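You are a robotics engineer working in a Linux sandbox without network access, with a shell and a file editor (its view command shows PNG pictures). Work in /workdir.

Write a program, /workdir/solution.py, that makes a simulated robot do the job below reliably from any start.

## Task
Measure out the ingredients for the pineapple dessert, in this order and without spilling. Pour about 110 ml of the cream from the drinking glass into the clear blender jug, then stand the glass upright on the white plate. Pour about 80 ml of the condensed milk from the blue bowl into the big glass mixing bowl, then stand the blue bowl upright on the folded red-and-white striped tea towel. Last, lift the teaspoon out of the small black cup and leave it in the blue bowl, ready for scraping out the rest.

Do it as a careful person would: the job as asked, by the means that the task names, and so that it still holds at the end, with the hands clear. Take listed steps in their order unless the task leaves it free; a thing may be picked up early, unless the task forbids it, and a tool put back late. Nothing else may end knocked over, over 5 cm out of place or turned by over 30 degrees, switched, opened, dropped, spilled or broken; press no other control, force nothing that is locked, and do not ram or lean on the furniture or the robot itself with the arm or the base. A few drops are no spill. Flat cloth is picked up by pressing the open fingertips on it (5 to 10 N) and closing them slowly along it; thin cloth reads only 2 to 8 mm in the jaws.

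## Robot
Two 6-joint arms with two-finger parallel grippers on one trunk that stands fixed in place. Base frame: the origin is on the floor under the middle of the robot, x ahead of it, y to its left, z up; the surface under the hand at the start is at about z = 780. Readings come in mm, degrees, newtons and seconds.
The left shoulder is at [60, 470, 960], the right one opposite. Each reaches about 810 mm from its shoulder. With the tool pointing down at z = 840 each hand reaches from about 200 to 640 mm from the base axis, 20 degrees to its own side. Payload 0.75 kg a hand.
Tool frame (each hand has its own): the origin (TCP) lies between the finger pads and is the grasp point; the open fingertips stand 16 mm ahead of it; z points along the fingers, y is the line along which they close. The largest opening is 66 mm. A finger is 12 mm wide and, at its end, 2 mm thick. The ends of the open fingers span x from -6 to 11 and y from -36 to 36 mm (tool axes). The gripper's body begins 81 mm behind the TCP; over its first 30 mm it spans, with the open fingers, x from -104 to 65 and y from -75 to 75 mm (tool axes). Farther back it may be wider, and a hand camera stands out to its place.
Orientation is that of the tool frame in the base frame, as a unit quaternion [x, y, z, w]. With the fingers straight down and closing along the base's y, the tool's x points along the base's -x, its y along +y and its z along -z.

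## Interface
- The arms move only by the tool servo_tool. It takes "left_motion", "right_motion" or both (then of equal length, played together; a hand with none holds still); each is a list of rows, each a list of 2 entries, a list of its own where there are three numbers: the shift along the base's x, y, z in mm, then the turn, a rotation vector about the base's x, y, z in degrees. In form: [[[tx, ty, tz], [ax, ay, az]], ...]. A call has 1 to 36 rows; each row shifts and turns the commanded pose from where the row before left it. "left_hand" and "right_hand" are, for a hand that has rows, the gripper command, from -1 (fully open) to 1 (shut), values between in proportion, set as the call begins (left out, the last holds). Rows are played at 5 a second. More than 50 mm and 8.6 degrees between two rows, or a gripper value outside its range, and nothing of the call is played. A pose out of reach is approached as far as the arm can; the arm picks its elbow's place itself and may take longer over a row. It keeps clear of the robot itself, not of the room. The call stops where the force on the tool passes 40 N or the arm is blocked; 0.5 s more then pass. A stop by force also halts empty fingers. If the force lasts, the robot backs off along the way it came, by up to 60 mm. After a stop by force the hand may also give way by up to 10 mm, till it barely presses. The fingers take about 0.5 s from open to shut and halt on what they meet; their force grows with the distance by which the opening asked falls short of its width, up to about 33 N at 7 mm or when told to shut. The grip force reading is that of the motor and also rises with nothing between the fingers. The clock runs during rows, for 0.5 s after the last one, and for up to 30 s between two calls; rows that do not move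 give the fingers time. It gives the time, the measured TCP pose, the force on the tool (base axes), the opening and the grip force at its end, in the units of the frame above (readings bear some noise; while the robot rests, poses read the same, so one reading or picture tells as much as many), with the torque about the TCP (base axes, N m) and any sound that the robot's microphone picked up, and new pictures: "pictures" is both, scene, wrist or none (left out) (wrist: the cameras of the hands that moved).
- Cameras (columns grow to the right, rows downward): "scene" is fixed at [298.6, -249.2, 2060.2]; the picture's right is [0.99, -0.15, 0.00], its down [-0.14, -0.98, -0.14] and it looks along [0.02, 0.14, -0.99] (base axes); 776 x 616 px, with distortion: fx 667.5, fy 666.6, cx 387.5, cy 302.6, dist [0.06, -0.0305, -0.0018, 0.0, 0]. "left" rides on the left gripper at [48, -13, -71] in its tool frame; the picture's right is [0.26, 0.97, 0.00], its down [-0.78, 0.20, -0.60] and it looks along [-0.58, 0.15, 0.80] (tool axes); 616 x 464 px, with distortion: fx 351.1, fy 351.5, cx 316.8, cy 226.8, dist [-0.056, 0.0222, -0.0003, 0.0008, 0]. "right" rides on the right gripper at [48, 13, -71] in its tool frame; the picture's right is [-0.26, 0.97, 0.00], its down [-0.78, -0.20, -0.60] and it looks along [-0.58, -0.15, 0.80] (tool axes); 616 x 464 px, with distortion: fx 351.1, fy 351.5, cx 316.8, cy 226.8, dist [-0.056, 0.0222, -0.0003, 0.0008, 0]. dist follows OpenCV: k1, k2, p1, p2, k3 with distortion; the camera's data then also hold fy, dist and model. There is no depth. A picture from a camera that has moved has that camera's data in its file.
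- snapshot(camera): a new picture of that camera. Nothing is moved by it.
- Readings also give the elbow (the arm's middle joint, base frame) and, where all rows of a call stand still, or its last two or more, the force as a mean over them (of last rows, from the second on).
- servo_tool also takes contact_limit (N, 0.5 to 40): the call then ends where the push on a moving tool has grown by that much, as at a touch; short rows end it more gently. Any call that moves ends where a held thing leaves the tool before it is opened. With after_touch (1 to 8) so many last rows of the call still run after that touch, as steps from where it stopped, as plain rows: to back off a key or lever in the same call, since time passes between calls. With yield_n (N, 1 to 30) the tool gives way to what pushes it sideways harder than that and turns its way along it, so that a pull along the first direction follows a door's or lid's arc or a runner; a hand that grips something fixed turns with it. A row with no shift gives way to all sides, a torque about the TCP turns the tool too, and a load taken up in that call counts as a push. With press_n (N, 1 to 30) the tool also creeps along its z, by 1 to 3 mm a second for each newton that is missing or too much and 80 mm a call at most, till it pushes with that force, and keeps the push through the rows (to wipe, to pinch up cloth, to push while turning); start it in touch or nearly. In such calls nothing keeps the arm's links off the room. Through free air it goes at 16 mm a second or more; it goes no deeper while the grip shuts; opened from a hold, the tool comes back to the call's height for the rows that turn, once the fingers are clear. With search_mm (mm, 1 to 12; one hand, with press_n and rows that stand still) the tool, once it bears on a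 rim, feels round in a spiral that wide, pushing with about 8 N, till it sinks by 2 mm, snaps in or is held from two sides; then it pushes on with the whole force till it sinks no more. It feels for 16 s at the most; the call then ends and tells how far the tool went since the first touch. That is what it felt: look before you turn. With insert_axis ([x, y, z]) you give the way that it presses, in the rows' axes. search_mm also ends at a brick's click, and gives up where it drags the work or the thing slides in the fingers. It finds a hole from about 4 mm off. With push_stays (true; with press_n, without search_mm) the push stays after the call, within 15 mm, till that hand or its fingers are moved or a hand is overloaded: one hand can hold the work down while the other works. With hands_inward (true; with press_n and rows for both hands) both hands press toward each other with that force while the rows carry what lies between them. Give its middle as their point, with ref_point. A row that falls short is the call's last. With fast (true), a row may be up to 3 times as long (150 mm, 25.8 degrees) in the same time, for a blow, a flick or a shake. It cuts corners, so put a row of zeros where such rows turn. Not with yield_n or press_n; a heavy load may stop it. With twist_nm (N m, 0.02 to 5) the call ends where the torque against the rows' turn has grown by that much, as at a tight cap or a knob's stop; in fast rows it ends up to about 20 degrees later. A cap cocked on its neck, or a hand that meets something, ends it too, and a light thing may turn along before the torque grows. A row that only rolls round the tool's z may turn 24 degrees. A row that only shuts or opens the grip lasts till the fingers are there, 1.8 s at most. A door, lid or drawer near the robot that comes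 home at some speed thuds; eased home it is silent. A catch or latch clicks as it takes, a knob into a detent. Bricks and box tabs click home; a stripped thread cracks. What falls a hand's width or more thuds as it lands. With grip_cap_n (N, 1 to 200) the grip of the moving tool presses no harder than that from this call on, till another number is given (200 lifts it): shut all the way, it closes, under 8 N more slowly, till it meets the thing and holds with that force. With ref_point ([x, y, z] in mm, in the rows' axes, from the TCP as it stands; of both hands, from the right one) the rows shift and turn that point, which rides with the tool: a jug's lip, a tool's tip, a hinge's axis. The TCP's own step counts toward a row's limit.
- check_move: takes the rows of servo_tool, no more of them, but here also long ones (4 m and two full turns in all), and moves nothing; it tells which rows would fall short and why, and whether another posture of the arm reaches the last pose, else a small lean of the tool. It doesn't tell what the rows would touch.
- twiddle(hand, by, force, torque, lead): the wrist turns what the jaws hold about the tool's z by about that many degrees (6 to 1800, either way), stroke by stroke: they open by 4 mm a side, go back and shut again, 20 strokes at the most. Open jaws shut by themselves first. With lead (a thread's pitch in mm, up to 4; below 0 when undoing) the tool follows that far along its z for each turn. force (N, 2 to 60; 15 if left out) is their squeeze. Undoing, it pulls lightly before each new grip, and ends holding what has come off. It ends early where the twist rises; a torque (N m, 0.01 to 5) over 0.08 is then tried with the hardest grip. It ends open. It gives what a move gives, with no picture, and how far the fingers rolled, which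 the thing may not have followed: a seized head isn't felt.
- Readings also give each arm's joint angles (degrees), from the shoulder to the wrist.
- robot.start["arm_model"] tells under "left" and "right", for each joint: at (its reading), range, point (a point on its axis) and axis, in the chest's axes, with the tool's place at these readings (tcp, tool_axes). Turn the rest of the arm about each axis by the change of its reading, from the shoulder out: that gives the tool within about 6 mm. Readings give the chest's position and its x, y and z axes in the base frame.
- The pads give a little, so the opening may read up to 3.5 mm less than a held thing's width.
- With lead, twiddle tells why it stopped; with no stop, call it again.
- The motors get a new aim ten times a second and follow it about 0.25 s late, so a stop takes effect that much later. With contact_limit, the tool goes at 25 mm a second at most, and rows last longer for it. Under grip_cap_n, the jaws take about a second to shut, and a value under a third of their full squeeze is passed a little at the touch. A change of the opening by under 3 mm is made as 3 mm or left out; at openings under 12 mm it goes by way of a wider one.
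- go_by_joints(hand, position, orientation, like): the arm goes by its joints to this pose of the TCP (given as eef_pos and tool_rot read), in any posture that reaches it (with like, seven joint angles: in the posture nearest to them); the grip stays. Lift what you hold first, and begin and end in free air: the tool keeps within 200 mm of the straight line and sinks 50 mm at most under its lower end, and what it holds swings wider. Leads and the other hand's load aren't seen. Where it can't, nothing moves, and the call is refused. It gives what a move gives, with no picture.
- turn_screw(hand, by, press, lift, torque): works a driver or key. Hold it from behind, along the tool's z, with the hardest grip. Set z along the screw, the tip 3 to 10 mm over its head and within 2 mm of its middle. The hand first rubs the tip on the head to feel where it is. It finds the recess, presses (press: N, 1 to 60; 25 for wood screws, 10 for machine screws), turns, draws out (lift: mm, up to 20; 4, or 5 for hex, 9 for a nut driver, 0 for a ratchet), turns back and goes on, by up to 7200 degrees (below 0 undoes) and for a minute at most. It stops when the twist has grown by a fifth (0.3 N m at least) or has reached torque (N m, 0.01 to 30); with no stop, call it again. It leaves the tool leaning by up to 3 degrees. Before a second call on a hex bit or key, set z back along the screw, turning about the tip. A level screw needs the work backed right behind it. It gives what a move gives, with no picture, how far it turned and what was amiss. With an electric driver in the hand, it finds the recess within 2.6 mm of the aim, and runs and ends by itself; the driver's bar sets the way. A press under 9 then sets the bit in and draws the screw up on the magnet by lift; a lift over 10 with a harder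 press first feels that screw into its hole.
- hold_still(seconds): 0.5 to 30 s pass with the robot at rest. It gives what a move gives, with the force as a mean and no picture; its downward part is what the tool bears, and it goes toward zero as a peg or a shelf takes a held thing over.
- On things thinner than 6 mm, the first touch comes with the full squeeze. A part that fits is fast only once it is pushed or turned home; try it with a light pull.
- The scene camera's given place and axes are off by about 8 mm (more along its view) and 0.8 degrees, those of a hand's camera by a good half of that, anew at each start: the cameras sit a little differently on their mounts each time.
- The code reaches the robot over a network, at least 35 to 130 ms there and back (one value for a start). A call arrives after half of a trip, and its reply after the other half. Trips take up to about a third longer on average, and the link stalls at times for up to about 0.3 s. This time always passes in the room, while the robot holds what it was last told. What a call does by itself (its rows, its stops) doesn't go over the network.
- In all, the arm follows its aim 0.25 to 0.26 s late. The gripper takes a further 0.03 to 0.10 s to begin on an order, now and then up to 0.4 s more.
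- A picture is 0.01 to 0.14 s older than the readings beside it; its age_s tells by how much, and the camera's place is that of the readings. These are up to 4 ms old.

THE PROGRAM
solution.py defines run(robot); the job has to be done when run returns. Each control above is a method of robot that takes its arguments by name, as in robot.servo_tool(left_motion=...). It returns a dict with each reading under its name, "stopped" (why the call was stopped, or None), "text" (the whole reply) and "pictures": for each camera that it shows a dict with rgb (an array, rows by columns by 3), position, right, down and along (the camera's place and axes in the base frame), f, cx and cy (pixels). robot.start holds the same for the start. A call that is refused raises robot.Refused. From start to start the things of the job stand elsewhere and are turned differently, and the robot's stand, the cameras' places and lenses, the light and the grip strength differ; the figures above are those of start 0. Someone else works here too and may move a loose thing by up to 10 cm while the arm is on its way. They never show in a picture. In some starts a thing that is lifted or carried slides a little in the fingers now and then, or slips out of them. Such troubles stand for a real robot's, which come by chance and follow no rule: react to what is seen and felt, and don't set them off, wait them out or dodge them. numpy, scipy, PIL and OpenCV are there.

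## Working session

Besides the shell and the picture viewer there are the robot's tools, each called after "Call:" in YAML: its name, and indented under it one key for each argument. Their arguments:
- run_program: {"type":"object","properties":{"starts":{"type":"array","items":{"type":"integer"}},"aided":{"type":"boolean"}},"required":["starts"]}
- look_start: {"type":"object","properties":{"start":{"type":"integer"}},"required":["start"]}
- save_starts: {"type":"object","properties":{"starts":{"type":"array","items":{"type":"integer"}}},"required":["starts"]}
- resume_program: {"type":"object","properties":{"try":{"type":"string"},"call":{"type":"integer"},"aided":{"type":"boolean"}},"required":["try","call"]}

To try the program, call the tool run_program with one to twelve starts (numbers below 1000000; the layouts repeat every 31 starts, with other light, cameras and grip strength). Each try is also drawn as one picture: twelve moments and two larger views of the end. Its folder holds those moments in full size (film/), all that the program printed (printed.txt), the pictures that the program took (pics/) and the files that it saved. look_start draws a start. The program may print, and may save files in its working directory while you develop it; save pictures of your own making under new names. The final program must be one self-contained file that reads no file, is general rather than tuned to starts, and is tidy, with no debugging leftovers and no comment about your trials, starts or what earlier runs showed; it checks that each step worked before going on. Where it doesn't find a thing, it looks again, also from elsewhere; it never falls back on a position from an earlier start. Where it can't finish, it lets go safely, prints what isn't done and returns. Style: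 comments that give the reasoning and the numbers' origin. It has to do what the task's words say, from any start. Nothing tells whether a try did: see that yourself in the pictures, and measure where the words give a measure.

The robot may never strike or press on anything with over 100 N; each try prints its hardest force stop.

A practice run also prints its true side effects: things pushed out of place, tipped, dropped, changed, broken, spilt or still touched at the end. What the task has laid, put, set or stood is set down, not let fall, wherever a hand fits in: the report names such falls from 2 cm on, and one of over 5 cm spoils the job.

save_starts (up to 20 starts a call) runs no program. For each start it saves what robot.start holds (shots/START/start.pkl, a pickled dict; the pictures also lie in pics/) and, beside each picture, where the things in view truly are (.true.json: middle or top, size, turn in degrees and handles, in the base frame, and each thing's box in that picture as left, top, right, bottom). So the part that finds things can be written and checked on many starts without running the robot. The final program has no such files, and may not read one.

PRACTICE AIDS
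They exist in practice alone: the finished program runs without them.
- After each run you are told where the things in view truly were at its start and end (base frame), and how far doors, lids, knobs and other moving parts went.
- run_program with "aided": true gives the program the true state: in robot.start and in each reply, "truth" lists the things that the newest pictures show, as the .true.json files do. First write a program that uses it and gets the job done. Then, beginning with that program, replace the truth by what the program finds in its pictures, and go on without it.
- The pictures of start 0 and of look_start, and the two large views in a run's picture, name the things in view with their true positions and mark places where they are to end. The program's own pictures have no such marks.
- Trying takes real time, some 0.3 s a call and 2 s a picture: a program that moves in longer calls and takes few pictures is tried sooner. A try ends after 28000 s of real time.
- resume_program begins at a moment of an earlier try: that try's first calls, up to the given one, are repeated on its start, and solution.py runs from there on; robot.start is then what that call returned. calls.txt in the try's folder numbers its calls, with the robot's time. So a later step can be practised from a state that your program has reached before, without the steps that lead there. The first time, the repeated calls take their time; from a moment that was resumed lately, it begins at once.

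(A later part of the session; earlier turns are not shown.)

```bash
cd /workdir; sed -n 330,760p dev/final.py
```

```text
    def misfit(x):  # in units of the likely errors: 0.3 pixels for an edge, 5 mm and 0.4 degrees for the mount
        return np.r_[((mounted(x).project(points) - found) * weights).sum(1) / 0.3, x[:3] / 5, x[3:] / 0.4]

    # First try all shifts up to 14 mm. The fingers are black or, facing a window, blue-grey: red less 0.7 blue is
    # near 0 for both, and higher for the wood behind them.
    shifts = np.mgrid[-14:15, -14:15, -14:15].reshape(3, -1).T
    uv, normals = camera.placed(nominal).across(points - shifts[:, None], ahead - shifts[:, None])
    outer, inner = (camera.colours(uv + offset * normals) @ (1, 0, -0.7) for offset in (-3, 3))
    x = np.r_[shifts[np.nan_to_num(np.clip(outer - inner, -25, 25)).mean(1).argmax()], 0.0, 0, 0]
    for span in (5, 2):
        uv, normals = mounted(x).across(points, ahead)
        found, strength = find_edges(camera, uv, normals, span, np.ones(3) / 3)
        weights = normals * (strength > 2)[:, None]  # weaker edges are the picture's grain
        x = solve(misfit, x, span)
    return mounted(x).T


# ---------------------------------------------------------------------------------------------------------------------
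# The things on the worktop
# ---------------------------------------------------------------------------------------------------------------------


@dataclass(eq=False)
class Thing:
    """How a thing looks from above and what room it takes. All are near enough round.

    A term (z, shade, pairs, full) of a pattern says: at z from the top, the shade is stronger at the first radius of
    each pair than at the second. A difference of full, which the thing shows even in poor light, is a whole vote.
    """

    name: str
    top: float  # its height, standing on the worktop
    pattern: list
    solids: list  # upright cylinders (radius, foot, top) that enclose it
    in_view: float = 0.45  # the share that has to show past an arm to fix its place
    filled: list = None  # its pattern once something has been poured in, if that differs

    @property
    def radius(self):
        return max(solid[0] for solid in self.solids)


GLASS = Thing(  # a thin dark rim, and half way down a disc that is whiter and lighter than the wood
    "drinking glass", 872,
    [(0, LIGHT, ((43, 38.3), (33.5, 38.3)), 0.06), (-42, BLUE, ((27, 42),), 0.12), (-42, LIGHT, ((27, 42),), 0.15)],
    solids=[(40, TABLE, 872)],
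)
JUG = Thing(  # a dark grey rim and a grey floor
    "blender jug", 1001,
    [(0, LIGHT, ((80, 73.5),), 0.25), (0, BLUE, ((73.5, 80),), 0.15), (-209, BLUE, ((39, 53),), 0.25)],
    solids=[(62, TABLE, 880), (78, 880, 1001)],
)
PLATE = Thing(
    "white plate", 800,
    [(0, BLUE, ((94, 105),), 0.3), (0, LIGHT, ((94, 105),), 0.2), (0, BLUE, ((70, 110),), 0.3)],
    solids=[(100, TABLE, 800)],
)
BOWL = Thing(  # a ring that is bluer than the wood outside and the milk inside
    "blue bowl", 841,
    [(0, BLUE, ((62, 72),), 0.8), (0, BLUE, ((62, 35),), 0.8)],
    solids=[(67, TABLE, 841)],
)
MIXING_BOWL = Thing(  # it dims the wood a little, most at the rim and in a ring at the foot
    "mixing bowl", 881,
    [(0, LIGHT, ((120, 112),), 0.08), (-98, LIGHT, ((38, 50),), 0.06), (-98, LIGHT, ((68, 56),), 0.04)],
    solids=[(95, TABLE, 830), (115, 830, 881)],
    filled=[(0, LIGHT, ((120, 112),), 0.08), (0, LIGHT, ((122, 110),), 0.05), (-90, LIGHT, ((40, 74),), 0.12)],
)
TOWEL = Thing(  # a red square of 160 mm; it has no sharp ring, so nearly all of it has to show
    "tea towel", 798,
    [(0, RED, ((radius, 122),), 0.5) for radius in (30, 55, 76)],
    solids=[(105, TABLE, 799)],
    in_view=0.9,
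)
CUP = Thing(  # a dark disc; the wide solid keeps room for the spoon's handle
    "black cup", 836,
    [(0, LIGHT, ((41, 29),), 0.6), (0, LIGHT, ((41, 15),), 0.6), (0, RED, ((41, 25),), 0.15)],
    solids=[(35, TABLE, 836), (70, 850, 890)],
)
PAN = Thing(  # a steel rim; not part of the job, but in the way behind the cup
    "saucepan", 878,
    [(0, BLUE, ((93, 102),), 0.25), (0, LIGHT, ((93, 86),), 0.2)],
    solids=[(98, TABLE, 882)],
)


def match(camera, pattern, centre, reach, in_view):
    """The place within reach of centre that fits the pattern best, and its score from -1 to 1.

    Every term votes along 40 spokes. Hidden spokes do not vote, but with less than in_view in sight the score drops.
    """
    step = 2  # mm; about one pixel of the fixed camera
    pad = int(max(max(sum(pairs, ())) for _, _, pairs, _ in pattern) / step) + 2
    nx, ny = np.ceil(np.broadcast_to(reach, 2) / step).astype(int)
    cells = np.mgrid[-nx - pad : nx + pad + 1, -ny - pad : ny + pad + 1, :1]
    grid = centre + step * np.moveaxis(cells, 0, -1)[:, :, 0]
    plans = {z: camera.shades(grid + z * Z) for z in {term[0] for term in pattern}}  # as if seen from straight above

    def shifted(plan, dx, dy):
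        move = np.array([[1, 0, pad + dy / step], [0, 1, pad + dx / step]])
        return cv2.warpAffine(plan, move, (2 * ny + 1, 2 * nx + 1), flags=cv2.INTER_LINEAR | cv2.WARP_INVERSE_MAP)

    spokes = ring(1, a=AROUND[::3])[:, :2]
    votes = cast = 0
    for (z, shade, pairs, full), spoke in product(pattern, spokes):
        at = {radius: shifted(plans[z][shade], *(radius * spoke)) for radius in set(sum(pairs, ()))}
        vote = np.clip(np.min([at[more] - at[less] for more, less in pairs], 0) / full, -1, 1)
        votes, cast = votes + np.nan_to_num(vote), cast + np.isfinite(vote)
    score = votes / np.maximum(cast, in_view * len(spokes) * len(pattern))
    best = np.unravel_index(score.argmax(), score.shape)
    blobs = ndimage.label(score >= score[best] - 0.06)[0]  # the score has a flat top: take its middle
    return grid[pad:-pad, pad:-pad][blobs == blobs[best]].mean(0), score[best]


def jug_handle(camera, place):
    """The heading of the jug's handle: a dark spot 100 to 120 mm out, with the spout's dark edge opposite."""

    def light(radii, z, aside):
        return camera.shades(place + ring(radii, z, AROUND[:, None] + aside / DEG))[LIGHT]

    radii = np.arange(100, 121, 2)
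    handle = np.minimum(light(radii, -14, -9), light(radii, -14, 9)) - light(radii, -14, 0)
    radii = np.arange(80, 88)
    spout = np.min([light(radii + 5, 0, 180), light(radii, 0, 160), light(radii, 0, 200)], 0) - light(radii, 0, 180)
    score = sum(np.nan_to_num(np.clip(cue, 0, 0.6)).max(1) for cue in (handle, spout))
    return AROUND[ndimage.gaussian_filter1d(score, 1, mode="wrap").argmax()] * DEG


# ---------------------------------------------------------------------------------------------------------------------
# The two vessels that are poured from, and how a hand's camera reads their pose and level
# ---------------------------------------------------------------------------------------------------------------------


@dataclass
class Vessel:
    """A vessel's frame has its origin in the middle of the rim, z up its axis and the fingers at its -x.

    A level is the depth of the liquid's surface below the rim, on the axis.
    """

    # The job
    thing: Thing
    side: str  # the hand that works on its side of the worktop
    receiver: Thing
    millilitres: float
    stand: Thing
    stand_z: float  # height of the surface that it is to stand on
    # Its shape
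    rim: float  # radius of the rim's visible edge
    foot: float  # radius at the foot
    depths: tuple  # with radii: the profile of the inside, from rim to floor
    radii: tuple
    gauge: float  # what it holds, as a multiple of that coarse profile's volume
    # Its looks
    clear: bool
    band: tuple  # radii on the rim
    beside: tuple  # radii next to the rim
    rim_mix: tuple  # the mixes of red, green and blue that fall outward at the rim's edge and at the shore
    pool_mix: tuple
    hue_step: float  # difference in blueness between the liquid and what lies round it
    look_from: float  # the nearest distance from which the whole rim shows past the fingers
    # The grip
    grip_radius: float  # where the TCP goes: in the wall, this far from the axis
    grip_depth: float  # and this far down it
    flare: float  # the wall's lean there
    play: float  # how far the wall may lie off the pads' plane
    least_overlap: float  # with less of the fingers on the wall it is not tilted; a fresh grip has 22 mm
    yaws: range  # headings from the fingers across the vessel that keep the arm on its own side
    # Pouring
    lip: float  # where the liquid leaves, in degrees round the rim from opposite the fingers
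    run_off: float  # seconds until the stream has thinned to drops
    lead: float  # degrees by which the liquid is expected to be ahead of the tilt read; the lip holds some back

    @property
    def height(self):
        return self.thing.top - TABLE

    def inside(self, depth):
        return np.interp(depth, self.depths, self.radii)

    def volume(self, level):
        depth = np.linspace(level, self.depths[-1], 100)
        return self.gauge * np.mean(np.pi * self.inside(depth) ** 2) * (depth[-1] - level) / 1000

    def tilt_keeping(self, volume):
        """The tilt at which this volume just stays in: each slice keeps the segment that lies below the lip."""
        tilts = np.arange(1.0, 90)
        depth = np.linspace(0, self.depths[-1], 200)
        r = self.inside(depth)
        chord = np.clip((r[0] - depth / np.tan(tilts / DEG)[:, None]) / r, -1, 1)
        kept = (r**2 * (np.arccos(chord) - chord * np.sqrt(1 - chord**2))).mean(1) * depth[-1] / 1000
        return np.interp(-volume, -self.gauge * kept, tilts)

    def shore(self, level, slope, a=AROUND):
        """The line where a surface with this level and this slope along x and y meets the wall."""
        depth = level
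        for _ in range(5):
            depth = level - self.inside(depth) * (slope[0] * np.cos(a) + slope[1] * np.sin(a))
        return ring(self.inside(depth), -depth, a)

    def outline(self):
        """Points round the outside: at the rim, half way down and at the foot."""
        radii = np.linspace(self.rim + 1, self.foot, 3)
        return np.vstack([ring(radius, -self.height * s, AROUND[::8]) for s, radius in zip((0, 0.5, 1), radii)])

    def grip(self, back=0.0):
        """The tool's pose for the pinch, or drawn back from it up the wall.

        The hand leans 35 degrees along the wall, as its camera does, so that the camera looks down into the vessel.
        """
        downward = pose(R=np.column_stack([Y, X, -Z]))
        on_wall = pose(-self.grip_radius * X) @ turn(Y, -self.flare) @ pose((back - self.grip_depth) * Z)
        return on_wall @ downward @ turn(Y, 35)


# The grips end short of the liquid, which stands 30 mm or more below the glass's rim and 22 mm below the bowl's.
CREAM = Vessel(
    GLASS, "right", receiver=JUG, millilitres=110, stand=PLATE, stand_z=789,
    rim=37.3, foot=35, depths=(0, 84), radii=(37.7, 33.3), gauge=1.0,
    clear=True, band=(37.6, 38.8), beside=(35, 41.5), rim_mix=(0.7, 0, -0.3), pool_mix=None, hue_step=0.25,
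    look_from=175, grip_radius=35.5, grip_depth=10, flare=0, play=6, least_overlap=13, yaws=range(-35, 41, 5),
    lip=-12, run_off=6, lead=-4.5,
)
MILK = Vessel(
    BOWL, "left", receiver=MIXING_BOWL, millilitres=80, stand=TOWEL, stand_z=798,
    rim=66.5, foot=42, depths=(0, 22.3, 33, 54), radii=(64, 55.4, 51, 40), gauge=1.07,
    clear=False, band=(65,), beside=(68,), rim_mix=(-1, 0, 1), pool_mix=(1, 0, -0.3), hue_step=0.8,
    look_from=230, grip_radius=64, grip_depth=13, flare=20, play=0.5, least_overlap=17, yaws=range(-90, 21, 5),
    lip=0, run_off=10, lead=-3,
)


@dataclass
class Sighting:
    """A vessel's pose, its level and the vertical, with the shares of rim and shore in view that bear them out."""

    V: np.ndarray
    level: float
    up: np.ndarray
    rim_share: float
    pool_share: float

    # Glare and a background of like colour blot out up to half of a true outline; stray edges line up along less.
    @property
    def rim_seen(self):
        return self.rim_share > 0.42

    @property
    def pool_seen(self):
        return self.pool_share > 0.55


def seen_inside(vessel, camera, points):
    """Which of these points on the wall turn their inner side to the camera, at more than a grazing angle."""
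    flare = (vessel.inside(-points[:, 2] - 2) - vessel.inside(2 - points[:, 2])) / 4
    to_camera = camera.T[:3, 3] - points
    inward = -(to_camera[:, :2] * points[:, :2]).sum(1) / norm(points[:, :2], axis=1)
    return (inward + flare * to_camera[:, 2]) / norm(to_camera, axis=1) > 0.06 + 0.4 * flare


def shades_at(camera, poses, points):
    """The shades at these points of a vessel, for each of these poses of it."""
    return camera.shades(points @ poses[:, :3, :3].transpose(0, 2, 1) + poses[:, None, :3, 3])


def rim_votes(vessel, camera, poses, a):
    """For each pose and each angle round the rim: from -1 to 1, how much it looks like the rim there.

    The bowl's is bluer than what lies beside it. The glass's is darker or, where it catches the light, bluer.
    """

    def at(radius):
        light, blue, _ = shades_at(camera, poses, ring(radius, a=a))
        return blue - light * vessel.clear

    band, beside = (np.fmax.reduce([at(radius) for radius in radii]) for radii in (vessel.band, vessel.beside))
    return np.clip((band - beside) / 0.5, -1, 1)


def search_vessel(vessel, camera, V, up, about, spread, levels, doubt):
    """A coarse pose, level and vertical: the best of many guesses, redrawn round the leaders with ever less scatter.

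    The guesses shift and turn V in the frame `about` by up to spread, lean the vertical by up to doubt degrees and,
    if a range of levels is given, cover that range.
    """

    def likeness(points):  # 1 for the pool's hue, falling to 0 for that of what lies round it
        blue = shades_at(camera, poses, points)[BLUE]
        return np.maximum(1 - np.abs(blue - hue) / vessel.hue_step, 0)

    if levels:
        middle = ring(np.linspace(3, 25, 6)[:, None], -levels[0]).reshape(-1, 3)
        hue = np.nanmedian(shades_at(camera, V[None], middle)[BLUE])
    random, a = np.random.default_rng(0), AROUND[::3]
    x = random.uniform(-1, 1, (8000, 9))  # shift, turn, lean of the vertical and level, as shares of their ranges
    for scatter in (0.25, 0.17, 0.11, 0.07, 0.04, 0.02, 0):
        moves = np.tile(np.eye(4), (len(x), 1, 1))
        moves[:, :3, 3] = x[:, :3] * spread[:3]
        moves[:, :3, :3] = Rotation.from_rotvec(x[:, 3:6] * spread[3:], degrees=True).as_matrix()
        poses = about @ moves @ inv(about) @ V
        ups = up + x[:, 6:8] @ V[:3, :2].T * doubt / DEG
        level = np.interp(x[:, 8:], (-1, 1), levels or (0, 0))
        votes = np.nan_to_num(rim_votes(vessel, camera, poses, a))
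        if levels:
            u = (ups[:, None] @ poses[:, :3, :3]).transpose(2, 0, 1)
            shore, margin = vessel.shore(level, -u[:2] / u[2], a), (0.02 + scatter / 2) * np.array([1, 1, 0])
            votes += np.nan_to_num(likeness(shore * (1 - margin)) - likeness(shore * (1 + margin))) / 2
        order = np.argsort(0.02 * (x[:, :8] ** 2).sum(1) - votes.mean(1))  # among equals, the nearest to V wins
        copies = (np.arange(2000) % 40 > 0)[:, None]  # each of the 50 leaders stays, with 39 scattered copies
        x = np.repeat(x[order[:50]], 40, axis=0) + scatter * random.normal(size=(2000, 9)) * copies
    return poses[order[0]], level[order[0], 0], unit(ups[order[0]])


def fit_vessel(vessel, camera, V, level, coarse_up, up, standing):
    """Refine a coarse sighting: fit the rim and, if there is a level, the shore to the edges in the picture.

    The unknowns x are the vessel's shift (3) and tilt (2), the level, and the pool's slope in the vessel (2).
    """

    def placed(x):
        return V @ pose(x[:3]) @ turn([x[3], x[4], 0])

    def slope(x):
        return x[6:] / DEG * (not standing)

    def curves(x, a=AROUND):
        return [ring(vessel.rim, 0.0, a)] + ([vessel.shore(x[5], slope(x), a)] if level else [])

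    def off_level(x, up):
        u = up @ placed(x)[:3, :3]
        return (u[:2] / u[2] + slope(x)) * DEG * bool(standing or level)

    def off_pads(x):  # the pads' middle plane lies 2.8 mm inside the rim's edge
        _, _, lean, aside = placed(x)[1]
        return (aside - vessel.rim * np.sqrt(1 - lean**2) + 2.8) / vessel.play * (not standing)

    def misfit(x):  # the edges in pixels, then 11 expectations in units of their likely errors
        eye = camera.seen_from(placed(x))
        off_edges = [((eye.project(P) - found) * normals).sum(1) for P, (found, normals, _, _) in zip(curves(x), edges)]
        return np.concatenate(off_edges + [(x - guess) / 10, off_level(x, up) / (3 if standing else 2), [off_pads(x)]])

    x = np.r_[np.zeros(5), level, 0, 0]
    x[6:] = -off_level(x, coarse_up)
    guess = x.copy()
    pixels_per_mm = camera.f[0] / norm(V[:3, 3] - camera.T[:3, 3])
    looks = (vessel.rim_mix, vessel.clear), (vessel.pool_mix, False)  # only a clear rim shows its edge all round
    for span in np.maximum(np.array([1.5, 1, 0.7, 0.5]) * pixels_per_mm, 2):  # less than the wall is thick
        eye, edges = camera.seen_from(placed(x)), []
        for points, ahead, (mix, all_round) in zip(curves(x), curves(x, AROUND + 0.01), looks):
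            uv, normals = eye.across(points, ahead)
            found, strength = find_edges(eye, uv, -normals, span, mix)
            in_view = np.isfinite(eye.colours(uv[None])[0, :, 0])
            in_view &= seen_inside(vessel, eye, points - 2 * Z) | all_round
            good = in_view & (strength > max(2.0, 0.2 * np.percentile(strength, 90)))
            edges.append((found, normals * good[:, None], good, in_view))
        outlier = np.r_[[span / 4] * len(AROUND) * len(edges), [np.inf] * 11]
        x = solve(misfit, solve(misfit, x, 4 * outlier, 2), outlier)
    # A point bears the fit out if its edge lies within a pixel and, on the rim, has the rim's colour.
    _, _, good, in_view = map(np.array, zip(*edges))
    good &= np.abs(misfit(x)[:-11].reshape(len(edges), -1)) < 1
    good[0] &= rim_votes(vessel, camera, placed(x)[None], AROUND)[0] > 0.2
    shares = good.sum(1) / np.maximum(in_view.sum(1), len(AROUND) / 4)
    return Sighting(placed(x), x[5], unit(placed(x)[:3, :3] @ np.r_[-slope(x), 1]), *np.r_[shares, 0][:2])


def sight_vessel(vessel, camera, V, up, standing, levels=None):
    """Find a vessel expected at V and, if a range of levels is given, its level; all in the tool frame."""

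    def found(V, about, spread, levels=None):
        doubt = 0 if standing else 4  # a load bends the arm by some degrees more than is read
        coarse = search_vessel(vessel, camera, V, up, about, spread, levels, doubt)
        return fit_vessel(vessel, camera, *coarse, up, standing)

    if not standing:  # it can slide between the pads and swivel about them, but hardly leave their plane
        return found(V, np.eye(4), (8, 4, 12, 5, 20, 5), levels)
    # It may have been moved by 10 cm: search that far, as well as where it is expected.
    matches = [match(camera.seen_from(V), vessel.thing.pattern, z * Z, 130, 1) for z in range(-16, 17, 4)]
    centre, _ = max(matches, key=lambda pair: pair[1])
    seen = max((found(G, G, (10, 10, 16, 3, 3, 0)) for G in (V, V @ pose(centre))), key=lambda fit: fit.rim_share)
    return found(seen.V, seen.V, (1, 1, 2, 6, 6, 0), levels) if levels else seen


def squared(V):
    """A held vessel's pose in the tool frame, spun about its axis so that the fingers are at its -x."""
    x, y, _ = -inv(V)[:3, 3]
    return V @ turn(Z, np.arctan2(y, x) * DEG)


# ---------------------------------------------------------------------------------------------------------------------
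# The teaspoon's shape and looks
# ---------------------------------------------------------------------------------------------------------------------

# The spoon's frame has its origin at the end of the handle, z along the handle toward the head, and x out of its upper
# face. It is 140 mm long and 30 mm wide. BELLY is the point that the head rests on, SPOON the part beyond the fingers.
BELLY = np.array([-12, 0, 135])
SPOON = np.array([(0, 0, 50), (0, 0, 75), (0, 0, 100), (-5, 15, 120), (-5, -15, 120), BELLY])


def spoon_pose(belly, bearing, slope):
    """The spoon with its handle pointing along the heading `bearing` and rising by `slope`."""
    return upright(belly, bearing) @ turn(Y, -slope) @ pose(R=np.column_stack([Z, Y, -X])) @ pose(-BELLY)


def handle_outline(margin=0.0):
    """Points up one edge of the handle, round its end and down the other edge."""
    z, a = np.arange(4.0, 61, 3), np.linspace(-1.2, 1.2, 9)
    half = np.interp(z, (4, 12, 22, 35, 50, 64), (4.25, 4.35, 4.25, 3.95, 3.3, 2.4)) + margin  # half its width
    y, z = np.r_[-half[::-1], half[0] * np.sin(a), half], np.r_[z[::-1], 4 - (4 + margin) * np.cos(a), z]
    return np.column_stack([np.interp(z, (0, 16, 26, 50, 64), (0, -2.5, -2.4, -0.5, 0)), y, z])  # the end curls up


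def swung(S, bearing):
    """The spoon turned about the vertical through the end of its handle."""
    return stepped(S, 0, bearing * Z)


def find_spoon(camera, poses, reach, step):
    """The best of these poses, shifted level by up to reach, after its score: steel is bluer than the wood round it."""
    n = int(reach / step)
    shifts = step * np.mgrid[-n : n + 1, -n : n + 1, :1].reshape(3, -1).T[:, None]
    outer = handle_outline(3.5)[::2]
    inner = np.maximum(outer * [1, 0, 1], (-9, 0, 4))  # the matching points on the handle's middle line
    best = (-1, poses[0])
    for S in poses:
        on, off = (camera.shades(apply(S, points) + shifts)[BLUE] for points in (inner, outer))
        votes = np.nan_to_num(np.clip((on - off) / 0.3, -1, 1))
        score = np.minimum(votes, votes[:, ::-1]).mean(1)  # both sides have to agree
        best = max(best, (score.max(), pose(shifts[score.argmax(), 0]) @ S), key=lambda pair: pair[0])
    return best
```

```bash
cd /workdir; sed -n 760,1200p dev/final.py
```

```text
def fit_spoon(camera, S):
    """Fit the handle's outline to its edges; its width in the picture gives its distance."""
    points = handle_outline()
    ahead = points + np.gradient(points, axis=0) / 100

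    def placed(x):
        return pose(x[:3]) @ swung(S, x[3])

    def misfit(x):  # the edges in pixels, then the change from S, which is within about 5 mm and 5 degrees
        return np.r_[((camera.seen_from(placed(x)).project(points) - found) * weights).sum(1), x / 5]

    x = np.zeros(4)
    for span in (12, 6, 3, 2):
        uv, normals = camera.seen_from(placed(x)).across(points, ahead)
        normals *= np.sign(((uv - uv.mean(0)) * normals).sum())  # outward
        found, strength = find_edges(camera, uv, normals, span, (-1, 0, 1))
        weights = normals * (strength > 3)[:, None]
        x = solve(misfit, x, np.r_[[span / 2] * len(points), [np.inf] * 4])
    return placed(x)


def crosses_rim(camera):
    """Whether something breaks the blue rim for 4 degrees, as the handle does; the camera is in the bowl's frame."""
    blue = camera.shades(ring(np.array([[62], [64], [66]]), a=np.arange(360) / DEG))[BLUE].max(0)
    return ndimage.minimum_filter1d(blue < 0.4 * np.nanmedian(blue), 4, mode="wrap").any()


# ---------------------------------------------------------------------------------------------------------------------
# A hand
# ---------------------------------------------------------------------------------------------------------------------

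SIGHT = unit(np.array([0, -0.27, 1]))  # in a hand camera's axes: the line of sight that just clears the fingertips


class Hand:
    """One arm with its gripper and camera.

    aim is the pose last commanded and reading the pose that the motors report; under load the soft joints leave the
    two a few cm apart. lean turns the reading into the fingers' true direction.
    """

    def __init__(self, robot, side):
        self.robot, self.side = robot, side
        self.held = None  # points on what the fingers hold, in the tool frame
        self.lean = np.eye(4)
        self.note(robot.start)
        self.aim = self.reading
        self.mount = fit_mount(side, Camera(robot.start["pictures"][side]), self.width)

    def note(self, reply):
        """Take the readings from a reply, and raise if it tells of a stop or a lost load."""
        rotation = Rotation.from_quat(reply[self.side + "_tool_rot"]).as_matrix()
        self.reading = pose(reply[self.side + "_eef_pos"], rotation)
        self.width = reply[self.side + "_width"]
        self.push = reply[self.side + "_ft_force"][2]
        stopped = reply.get("stopped") or ""
        if stopped:
            self.aim = self.reading
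        # Empty jaws shut to 0; the thinnest thing held, the bowl's wall, reads 3 mm.
        if self.held is not None and (self.width < 1 or "left the tool" in stopped):
            self.held = None
            raise Dropped(f"the load slipped out of the {self.side} hand")
        if stopped:
            raise Trouble(f"the {self.side} arm stopped: {stopped}")

    @property
    def at(self):
        """The best guess of the fingers' pose."""
        return self.reading @ self.lean

    @property
    def up(self):
        """The vertical, in the tool frame."""
        return self.at[2, :3]

    def level_by(self, up):
        """Take the vertical from a liquid's surface. The readings are 2 to 6 degrees off, so 9 is a misreading."""
        if angle(up, self.reading[2, :3]) < 9:
            self.lean = turn_onto(up, self.reading[2, :3])

    def play(self, aims, opening=None, still=0):
        """Command these poses, five a second, then rest for `still` rows."""
        steps = [self.aim]
        for aim in aims:
            start = steps[-1]
            shift, rotation = step_between(start, aim)
            n = int(max(norm(shift) / 45, norm(rotation) / 8)) + 1  # a row may be 50 mm and 8.6 degrees
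            steps += [stepped(start, shift * (k + 1) / n, rotation * (k + 1) / n) for k in range(n)]
        steps += steps[-1:] * still
        for first in range(0, len(steps) - 1, 36):  # a call may have 36 rows
            part = steps[first : first + 37]
            order = {self.side + "_motion": [np.array(step_between(a, b)).tolist() for a, b in zip(part, part[1:])]}
            if opening is not None:
                order[self.side + "_hand"] = 1 - 2 * opening / WIDE
            reply = self.robot.servo_tool(**order)
            self.aim = part[-1]
            self.note(reply)
            if "out of reach" in reply["text"]:  # the rest of the rows has not been played
                self.aim = self.reading
                return

    def follow(self, poses, **options):
        """Take the fingers through these poses, aiming beyond them by the present sag."""
        shift, rotation = step_between(self.at, self.aim @ self.lean)
        # A lag beyond what the load can explain comes from a contact and must not wind up.
        shift, rotation = unit(shift) * min(norm(shift), 40), unit(rotation) * min(norm(rotation), 9)
        aims = [stepped(T, shift, rotation) @ inv(self.lean) for T in poses]
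        self.play(line(self.aim, aims[0], 35) + aims[1:], **options)

    def trace(self, poses, **options):
        """Like follow, but without a jump at the outset: the distance from the first pose fades out on the way."""
        shift, rotation = step_between(poses[0], self.at)
        left = 1 - eased(len(poses) - 1)
        self.follow([stepped(T, shift * s, rotation * s) for T, s in zip(poses[1:], left)], **options)

    def reach(self, goal, pace, within, **options):
        """Go straight to goal at pace mm a row, and correct until within so many mm and half as many degrees."""
        for _ in range(4):
            self.follow(line(self.at, goal, pace), still=1, **options)
            shift, rotation = step_between(self.at, goal)
            if norm(shift) < within and norm(rotation) < within / 2:
                break

    def view(self, T, target, distance):
        """The pose, turned like T, that shows target from this distance, just above the fingertips in the picture."""
        return pose(target - T[:3, :3] @ apply(self.mount, distance * SIGHT), T[:3, :3])

    def close_in(self, T, grip, sight, name):
        """Bring the open fingers round the thing at T in stages, looking again at each; returns its last pose.

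        grip(back) is the tool's pose in the thing's frame, that far short of the grip.
        sight(T) gives the thing's pose from a new picture.
        """
        # Half open, the jaws have 12 mm to spare on each side once they are astride. A larger miss means that the
        # thing has been moved.
        for back, slack in ((55, 25), (30, 12), (0, 12), (0, 9), (0, 7)):
            self.reach(T @ grip(back), 20, 5 if back > 30 else 2, opening=HALF_OPEN)
            T = sight(T)
            miss = norm(step_between(self.at, T @ grip(back))[0])
            if miss > slack:
                raise Trouble(f"the {name} is no longer where it was")
            if not back and miss < 3:
                break
        return T

    def shut_on(self, name, outline):
        self.play([], opening=0, still=6)  # the fingers need 0.5 s and may begin 0.5 s late
        if self.width < 1.5:
            raise Trouble(f"the fingers missed the {name}")
        self.held = outline

    def lower_until_borne(self, depth):
        """Sink in steps of 2.5 mm, by depth at most, until something takes the weight; then ease off."""
        heights, pushes = [], []
        for _ in range(int(depth / 2.5)):
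            self.play([raised(self.aim, -2.5)], still=1)
            heights.append(self.reading[2, 3])
            pushes.append(self.push)
            # Friction shows as a steady push, so only a rise counts. A contact adds 1 N a mm with the arm stretched
            # and 5 N a mm with it folded; a soft one shows first in that the hand sinks by less than half the steps.
            stalled = len(heights) > 3 and heights[-4] - heights[-1] < 3.5
            if self.push > min(pushes[-6:]) + (4 if stalled else 10):
                self.play([raised(self.aim, 3)], still=1)
                return

    def release(self):
        """Open in two stages, so that a finger inside a vessel does not shove it."""
        self.held = None
        for opening in (20, HALF_OPEN):
            if self.width < opening - 3:
                self.play([], opening=opening, still=3)

    def wait(self, seconds):
        self.note(self.robot.hold_still(seconds=seconds))

    def look(self):
        """A picture from the hand's camera, placed in the tool frame, without the fingers."""
        camera = Camera(self.robot.snapshot(camera=self.side)["pictures"][self.side]).placed(self.mount)
        camera.hide(finger_outlines(camera, self.width))
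        return camera

    def bulk(self, T):
        """Centres and radii of balls that cover arm, hand and load with the tool at T."""
        balls = hand_balls(self.width)
        elbow = elbow_at(self.side, joints(self.side, T))
        arm = np.vstack([np.linspace(apply(T, -WRIST * Z), elbow, 8), np.linspace(elbow, SHOULDERS[self.side], 8)])
        load = np.empty((0, 3)) if self.held is None else apply(T, self.held)
        return np.vstack([apply(T, balls[:, :3]), arm, load]), np.r_[balls[:, 3], [45] * len(arm), [12] * len(load)]


# ---------------------------------------------------------------------------------------------------------------------
# The room
# ---------------------------------------------------------------------------------------------------------------------


class Room:
    """Where the things stand, and ways for the hands among them."""

    def __init__(self, robot):
        self.robot = robot
        self.hands = {side: Hand(robot, side) for side in SHOULDERS}
        self.places = {}  # the middle of each thing's top
        self.handle = 0.0  # heading of the jug's handle
        self.scene_error = np.zeros(3)

    def scene(self):
        """A picture from the fixed camera, without the arms, what they hold and 10 mm round them."""
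        camera = Camera(self.robot.snapshot(camera="scene")["pictures"]["scene"]).seen_from(pose(self.scene_error))
        for hand in self.hands.values():
            balls = zip(*hand.bulk(hand.at))
            camera.hide([camera.project(centre + ring(radius + 10, a=AROUND[::8])) for centre, radius in balls])
        return camera

    def correct(self, error):
        """The fixed camera's pose is off, by cm at the worktop; shift it and all it has shown to agree with a hand."""
        self.scene_error = self.scene_error + error
        self.places = {thing: place - error for thing, place in self.places.items()}

    def spot(self, camera, things, in_view=0.8):
        """Note where the picture shows these things, and return those that it does not show."""
        missing = []
        for thing in things:
            if thing in self.places:  # it can have been moved by 10 cm
                centre, reach = self.places[thing], 130
            else:  # all of the worktop that the arms reach
                centre, reach = np.array([460, -60, thing.top]), (340, 580)
            patterns = filter(None, (thing.pattern, thing.filled))
            place, score = max((match(camera, p, centre, reach, in_view) for p in patterns), key=lambda pair: pair[1])
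            if score < 0.5:  # three votes in four have to be for it
                missing.append(thing)
                continue
            self.places[thing] = place
            if thing is JUG and in_view >= 0.8:
                self.handle = jug_handle(camera, place)
        return missing

    def has_moved(self, thing):
        """Whether the fixed camera shows the thing farther from its place than a partial view can explain."""
        place = self.places[thing]
        self.spot(self.scene(), [thing], thing.in_view)
        return norm(self.places[thing] - place) > 15

    def views(self):
        """Pictures to search: the fixed camera's first, then with an arm elsewhere and through that arm's camera."""
        yield self.scene()
        if all(hand.held is None for hand in self.hands.values()):
            for bearing, hand in product((0, -35, 60), self.hands.values()):
                self.park(hand, bearing)
                cameras = self.scene(), hand.look().seen_from(inv(hand.at))
                self.park(hand)
                yield from cameras

    def survey(self, things):
        """Look until all these things are found."""
        for camera in self.views():
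            things = self.spot(camera, things)
            if not things:
                return
        raise Unseen("cannot find the " + ", the ".join(thing.name for thing in things))

    def obstacles(self, *left_out):
        """Upright cylinders (x, y, radius, foot, top)."""
        solids = [(0, 0, 5000, 0, TABLE), (-1820, 0, 2000, 0, 835)]  # the worktop; the robot's stand, up to x = 180
        for thing, place in self.places.items():
            if thing in left_out:
                continue
            solids += [(*place[:2], radius, foot, top + place[2] - thing.top) for radius, foot, top in thing.solids]
            if thing is JUG:
                for out, foot in ((108, 880), (85, 860), (-70, 950)):  # its handle in two pieces, and its spout
                    solids.append((*(place + out * heading(self.handle))[:2], 16, foot, JUG.top))
        return solids

    def travel(self, hand, goal):
        """Take an empty hand to goal: up, over with all joints turning evenly, and down, by the way with most room."""
        start, goal = hand.aim, goal @ inv(hand.lean)
        ways = []
        for rise, fall in product((0, 50, 100, 160), repeat=2):
            A, B = raised(start, rise), raised(goal, fall)
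            if all(joint_room(hand.side, [T]) > 0 for T, height in ((A, rise), (B, fall)) if height):
                way = line(start, A, 35) + swing(hand.side, A, B) + line(B, goal, 35)
                # The first 30 mm are left out, as the hand may begin close to what it has just let go.
                onward = [T for T in way if norm(step_between(start, T)[0]) > 30] + [goal]
                clear = clearance(hand.side, onward, self.obstacles(), WIDE)
                ways.append((min(clear, 60) - (rise + fall) / 20, clear, way))
        _, clear, way = max(ways, key=lambda option: option[0])
        if clear < 0:
            raise Trouble(f"no free way for the {hand.side} hand")
        hand.play(way, opening=WIDE, still=1)

    def carry(self, hand, goal, obstacles):
        """Take a loaded hand to goal in straight lines, which keep it level: up, over and down."""
        start = hand.at
        low, high = sorted((start, goal), key=lambda T: T[2, 3])

        def corners(aside, turned, extra):  # straight above the lower end may be out of reach
            over_low = stepped(low, aside, turned * step_between(low, high)[1])
            tops = [raised(T, high[2, 3] + extra - T[2, 3]) for T in (over_low, high)]
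            return (tops if low is start else tops[::-1]) + [goal]

        def merit_of(option):  # a detour has to pay for itself in room
            ends = corners(*option)
            way = [T for A, B in zip([start] + ends, ends) for T in line(A, B, 45)]
            return merit(hand.side, way[1:], obstacles, hand.width, hand.held) - norm(option[0]) / 30 - option[2] / 20

        asides = [np.zeros(3)] + [r * heading(a) for r in (40, 90) for a in range(0, 360, 45)]
        for corner in corners(*max(product(asides, (0, 0.5), (0, 40, 100)), key=merit_of)):
            if norm(np.r_[step_between(hand.at, corner)]) > 12:
                hand.reach(corner, 16, 12)  # 80 mm/s, eased in and out, hardly stirs a liquid

    def park(self, hand, bearing=35):
        """Fold the arm up, well above the jug's height and turned outward, off the things."""
        outward = 1 if hand.side == "left" else -1
        self.travel(hand, tool_at(hand.side, [bearing * outward, -15, 95, 0, 100, 0]))

    def withdraw(self, hand):
        """Let go and rise out of whatever the fingers are in, then park."""
        hand.release()
        hand.reach(raised(hand.at, 70), 10, 15)
        self.park(hand)


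# ---------------------------------------------------------------------------------------------------------------------
# The steps of the job
# ---------------------------------------------------------------------------------------------------------------------


class Portion:
    """Pours the measure out of a vessel and stands the vessel in its place.

    Both vessels are wider than the jaws open, so they are pinched by the wall and poured over the far side.
    """

    def __init__(self, room, vessel):
        self.room, self.vessel, self.thing = room, vessel, vessel.thing
        self.hand = room.hands[vessel.side]
        self.in_hand = inv(vessel.grip())  # the vessel's pose in the tool frame
        self.home = None  # where it was taken from
        self.level = None
        self.keep = None  # ml that are to stay in the vessel
        self.lead = vessel.lead
        self.tipped = False  # whether it has been poured from since the level was read
        self.fell = False  # whether it has slipped out of the fingers since then

    @property
    def short(self):
        """Millilitres still to be poured."""
        return self.vessel.volume(self.level) - self.keep

    @property
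    def poured(self):
        """Whether what is missing is no more than a reading's error: 1.5 mm in the glass, 0.5 mm in the bowl."""
        return self.short < 0.055 * self.vessel.millilitres

    @property
    def brim_tilt(self):
        """The tilt at which the liquid reaches the lip."""
        return self.vessel.tilt_keeping(self.vessel.volume(self.level))

    @property
    def levels(self):
        """Where to look for the level: a narrow range keeps other round edges from passing for it."""
        if not self.level:
            return 15, 50  # it holds more than the measure, and is not brimful
        sunk = 45 if self.tipped or self.fell else 4  # the whole measure is 30 mm in the glass
        return self.level - 4, min(self.level + sunk, self.vessel.depths[-1] - 3)

    @property
    def held_at(self):
        return self.hand.at @ self.in_hand

    def best_yaw(self, poses_at, purpose, *left_out):
        """The vessel's yaw that gives the hand most margin in the poses that poses_at(yaw) lists."""
        obstacles = self.room.obstacles(self.thing, *left_out)

        def merit_of(yaw):
            return merit(self.hand.side, poses_at(yaw), obstacles, HALF_OPEN)

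        return best_of(self.vessel.yaws, merit_of, f"{purpose} the {self.thing.name}")

    # -- The standing vessel --

    def view_of(self, V, distance):
        """The tool's pose for a look into the vessel."""
        T = V @ self.vessel.grip()
        if not self.vessel.flare:  # only from straight above is all of a steep wall in view
            T = turn_onto((T @ self.hand.mount)[:3, :3] @ SIGHT, -Z) @ T
        return self.hand.view(T, V[:3, 3], distance)

    def handling(self, V):
        """The poses that the hand takes at a standing vessel: gripping, about to grip, lifting and looking."""
        grip = self.vessel.grip
        return [V @ grip(), V @ grip(55), raised(V @ grip(), 150), self.view_of(V, self.vessel.look_from)]

    def facing(self):
        """The standing vessel's pose, spun so that its -x is the best side for the fingers."""
        place = self.room.places[self.thing]
        return upright(place, self.best_yaw(lambda yaw: self.handling(upright(place, yaw)), "grip"))

    def sight_standing(self, V, levels=None):
        """Look at the vessel expected at V; returns its pose and the sighting."""
        hand = self.hand
        seen = sight_vessel(self.vessel, hand.look(), inv(hand.at) @ V, hand.up, True, levels)
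        if not seen.rim_seen:
            raise Unseen(f"cannot make out the {self.thing.name}")
        if seen.pool_seen:
            hand.level_by(seen.up)
        self.room.places[self.thing] = apply(hand.at, seen.V[:3, 3])
        return upright(self.room.places[self.thing], yaw_of(V)), seen

    def inspect(self):
        """Find the vessel from well above; then read its level from close up until two readings agree."""
        known = [] if self.tipped or self.fell or not self.level else [self.level]
        for higher, aside in ((0, 0), (30, 25), (-15, -25)):  # from another place, glare and shadow fall elsewhere
            with suppress(Unseen):
                V = self.facing()
                self.room.travel(self.hand, self.view_of(pose(aside * Y) @ V, 290 + higher))
                V, _ = self.sight_standing(V)
                readings = [np.inf]
                for _ in range(4):
                    self.hand.reach(self.view_of(V, self.vessel.look_from + higher), 30, 6)
                    V, seen = self.sight_standing(V, self.levels)
                    if seen.pool_seen:
                        readings.append(seen.level)
                        if abs(readings[-1] - readings[-2]) < 0.6:
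                            self.level, self.tipped = np.mean(readings[-2:] + 2 * known), False
                            return
                if known:  # cream hardly shows against the white plate, and none has left since the last reading
                    return
            self.room.park(self.hand)
            self.room.spot(self.room.scene(), [self.thing])
        raise Trouble(f"cannot read the level in the {self.thing.name}")

    def locate(self):
        """Inspect the vessel, and learn from it how far the fixed camera is off."""
        room, thing = self.room, self.thing
        for _ in range(4):
            place = room.places[thing]
            self.inspect()
            error, room.places[thing] = (place - room.places[thing]) * [1, 1, 0], place
```

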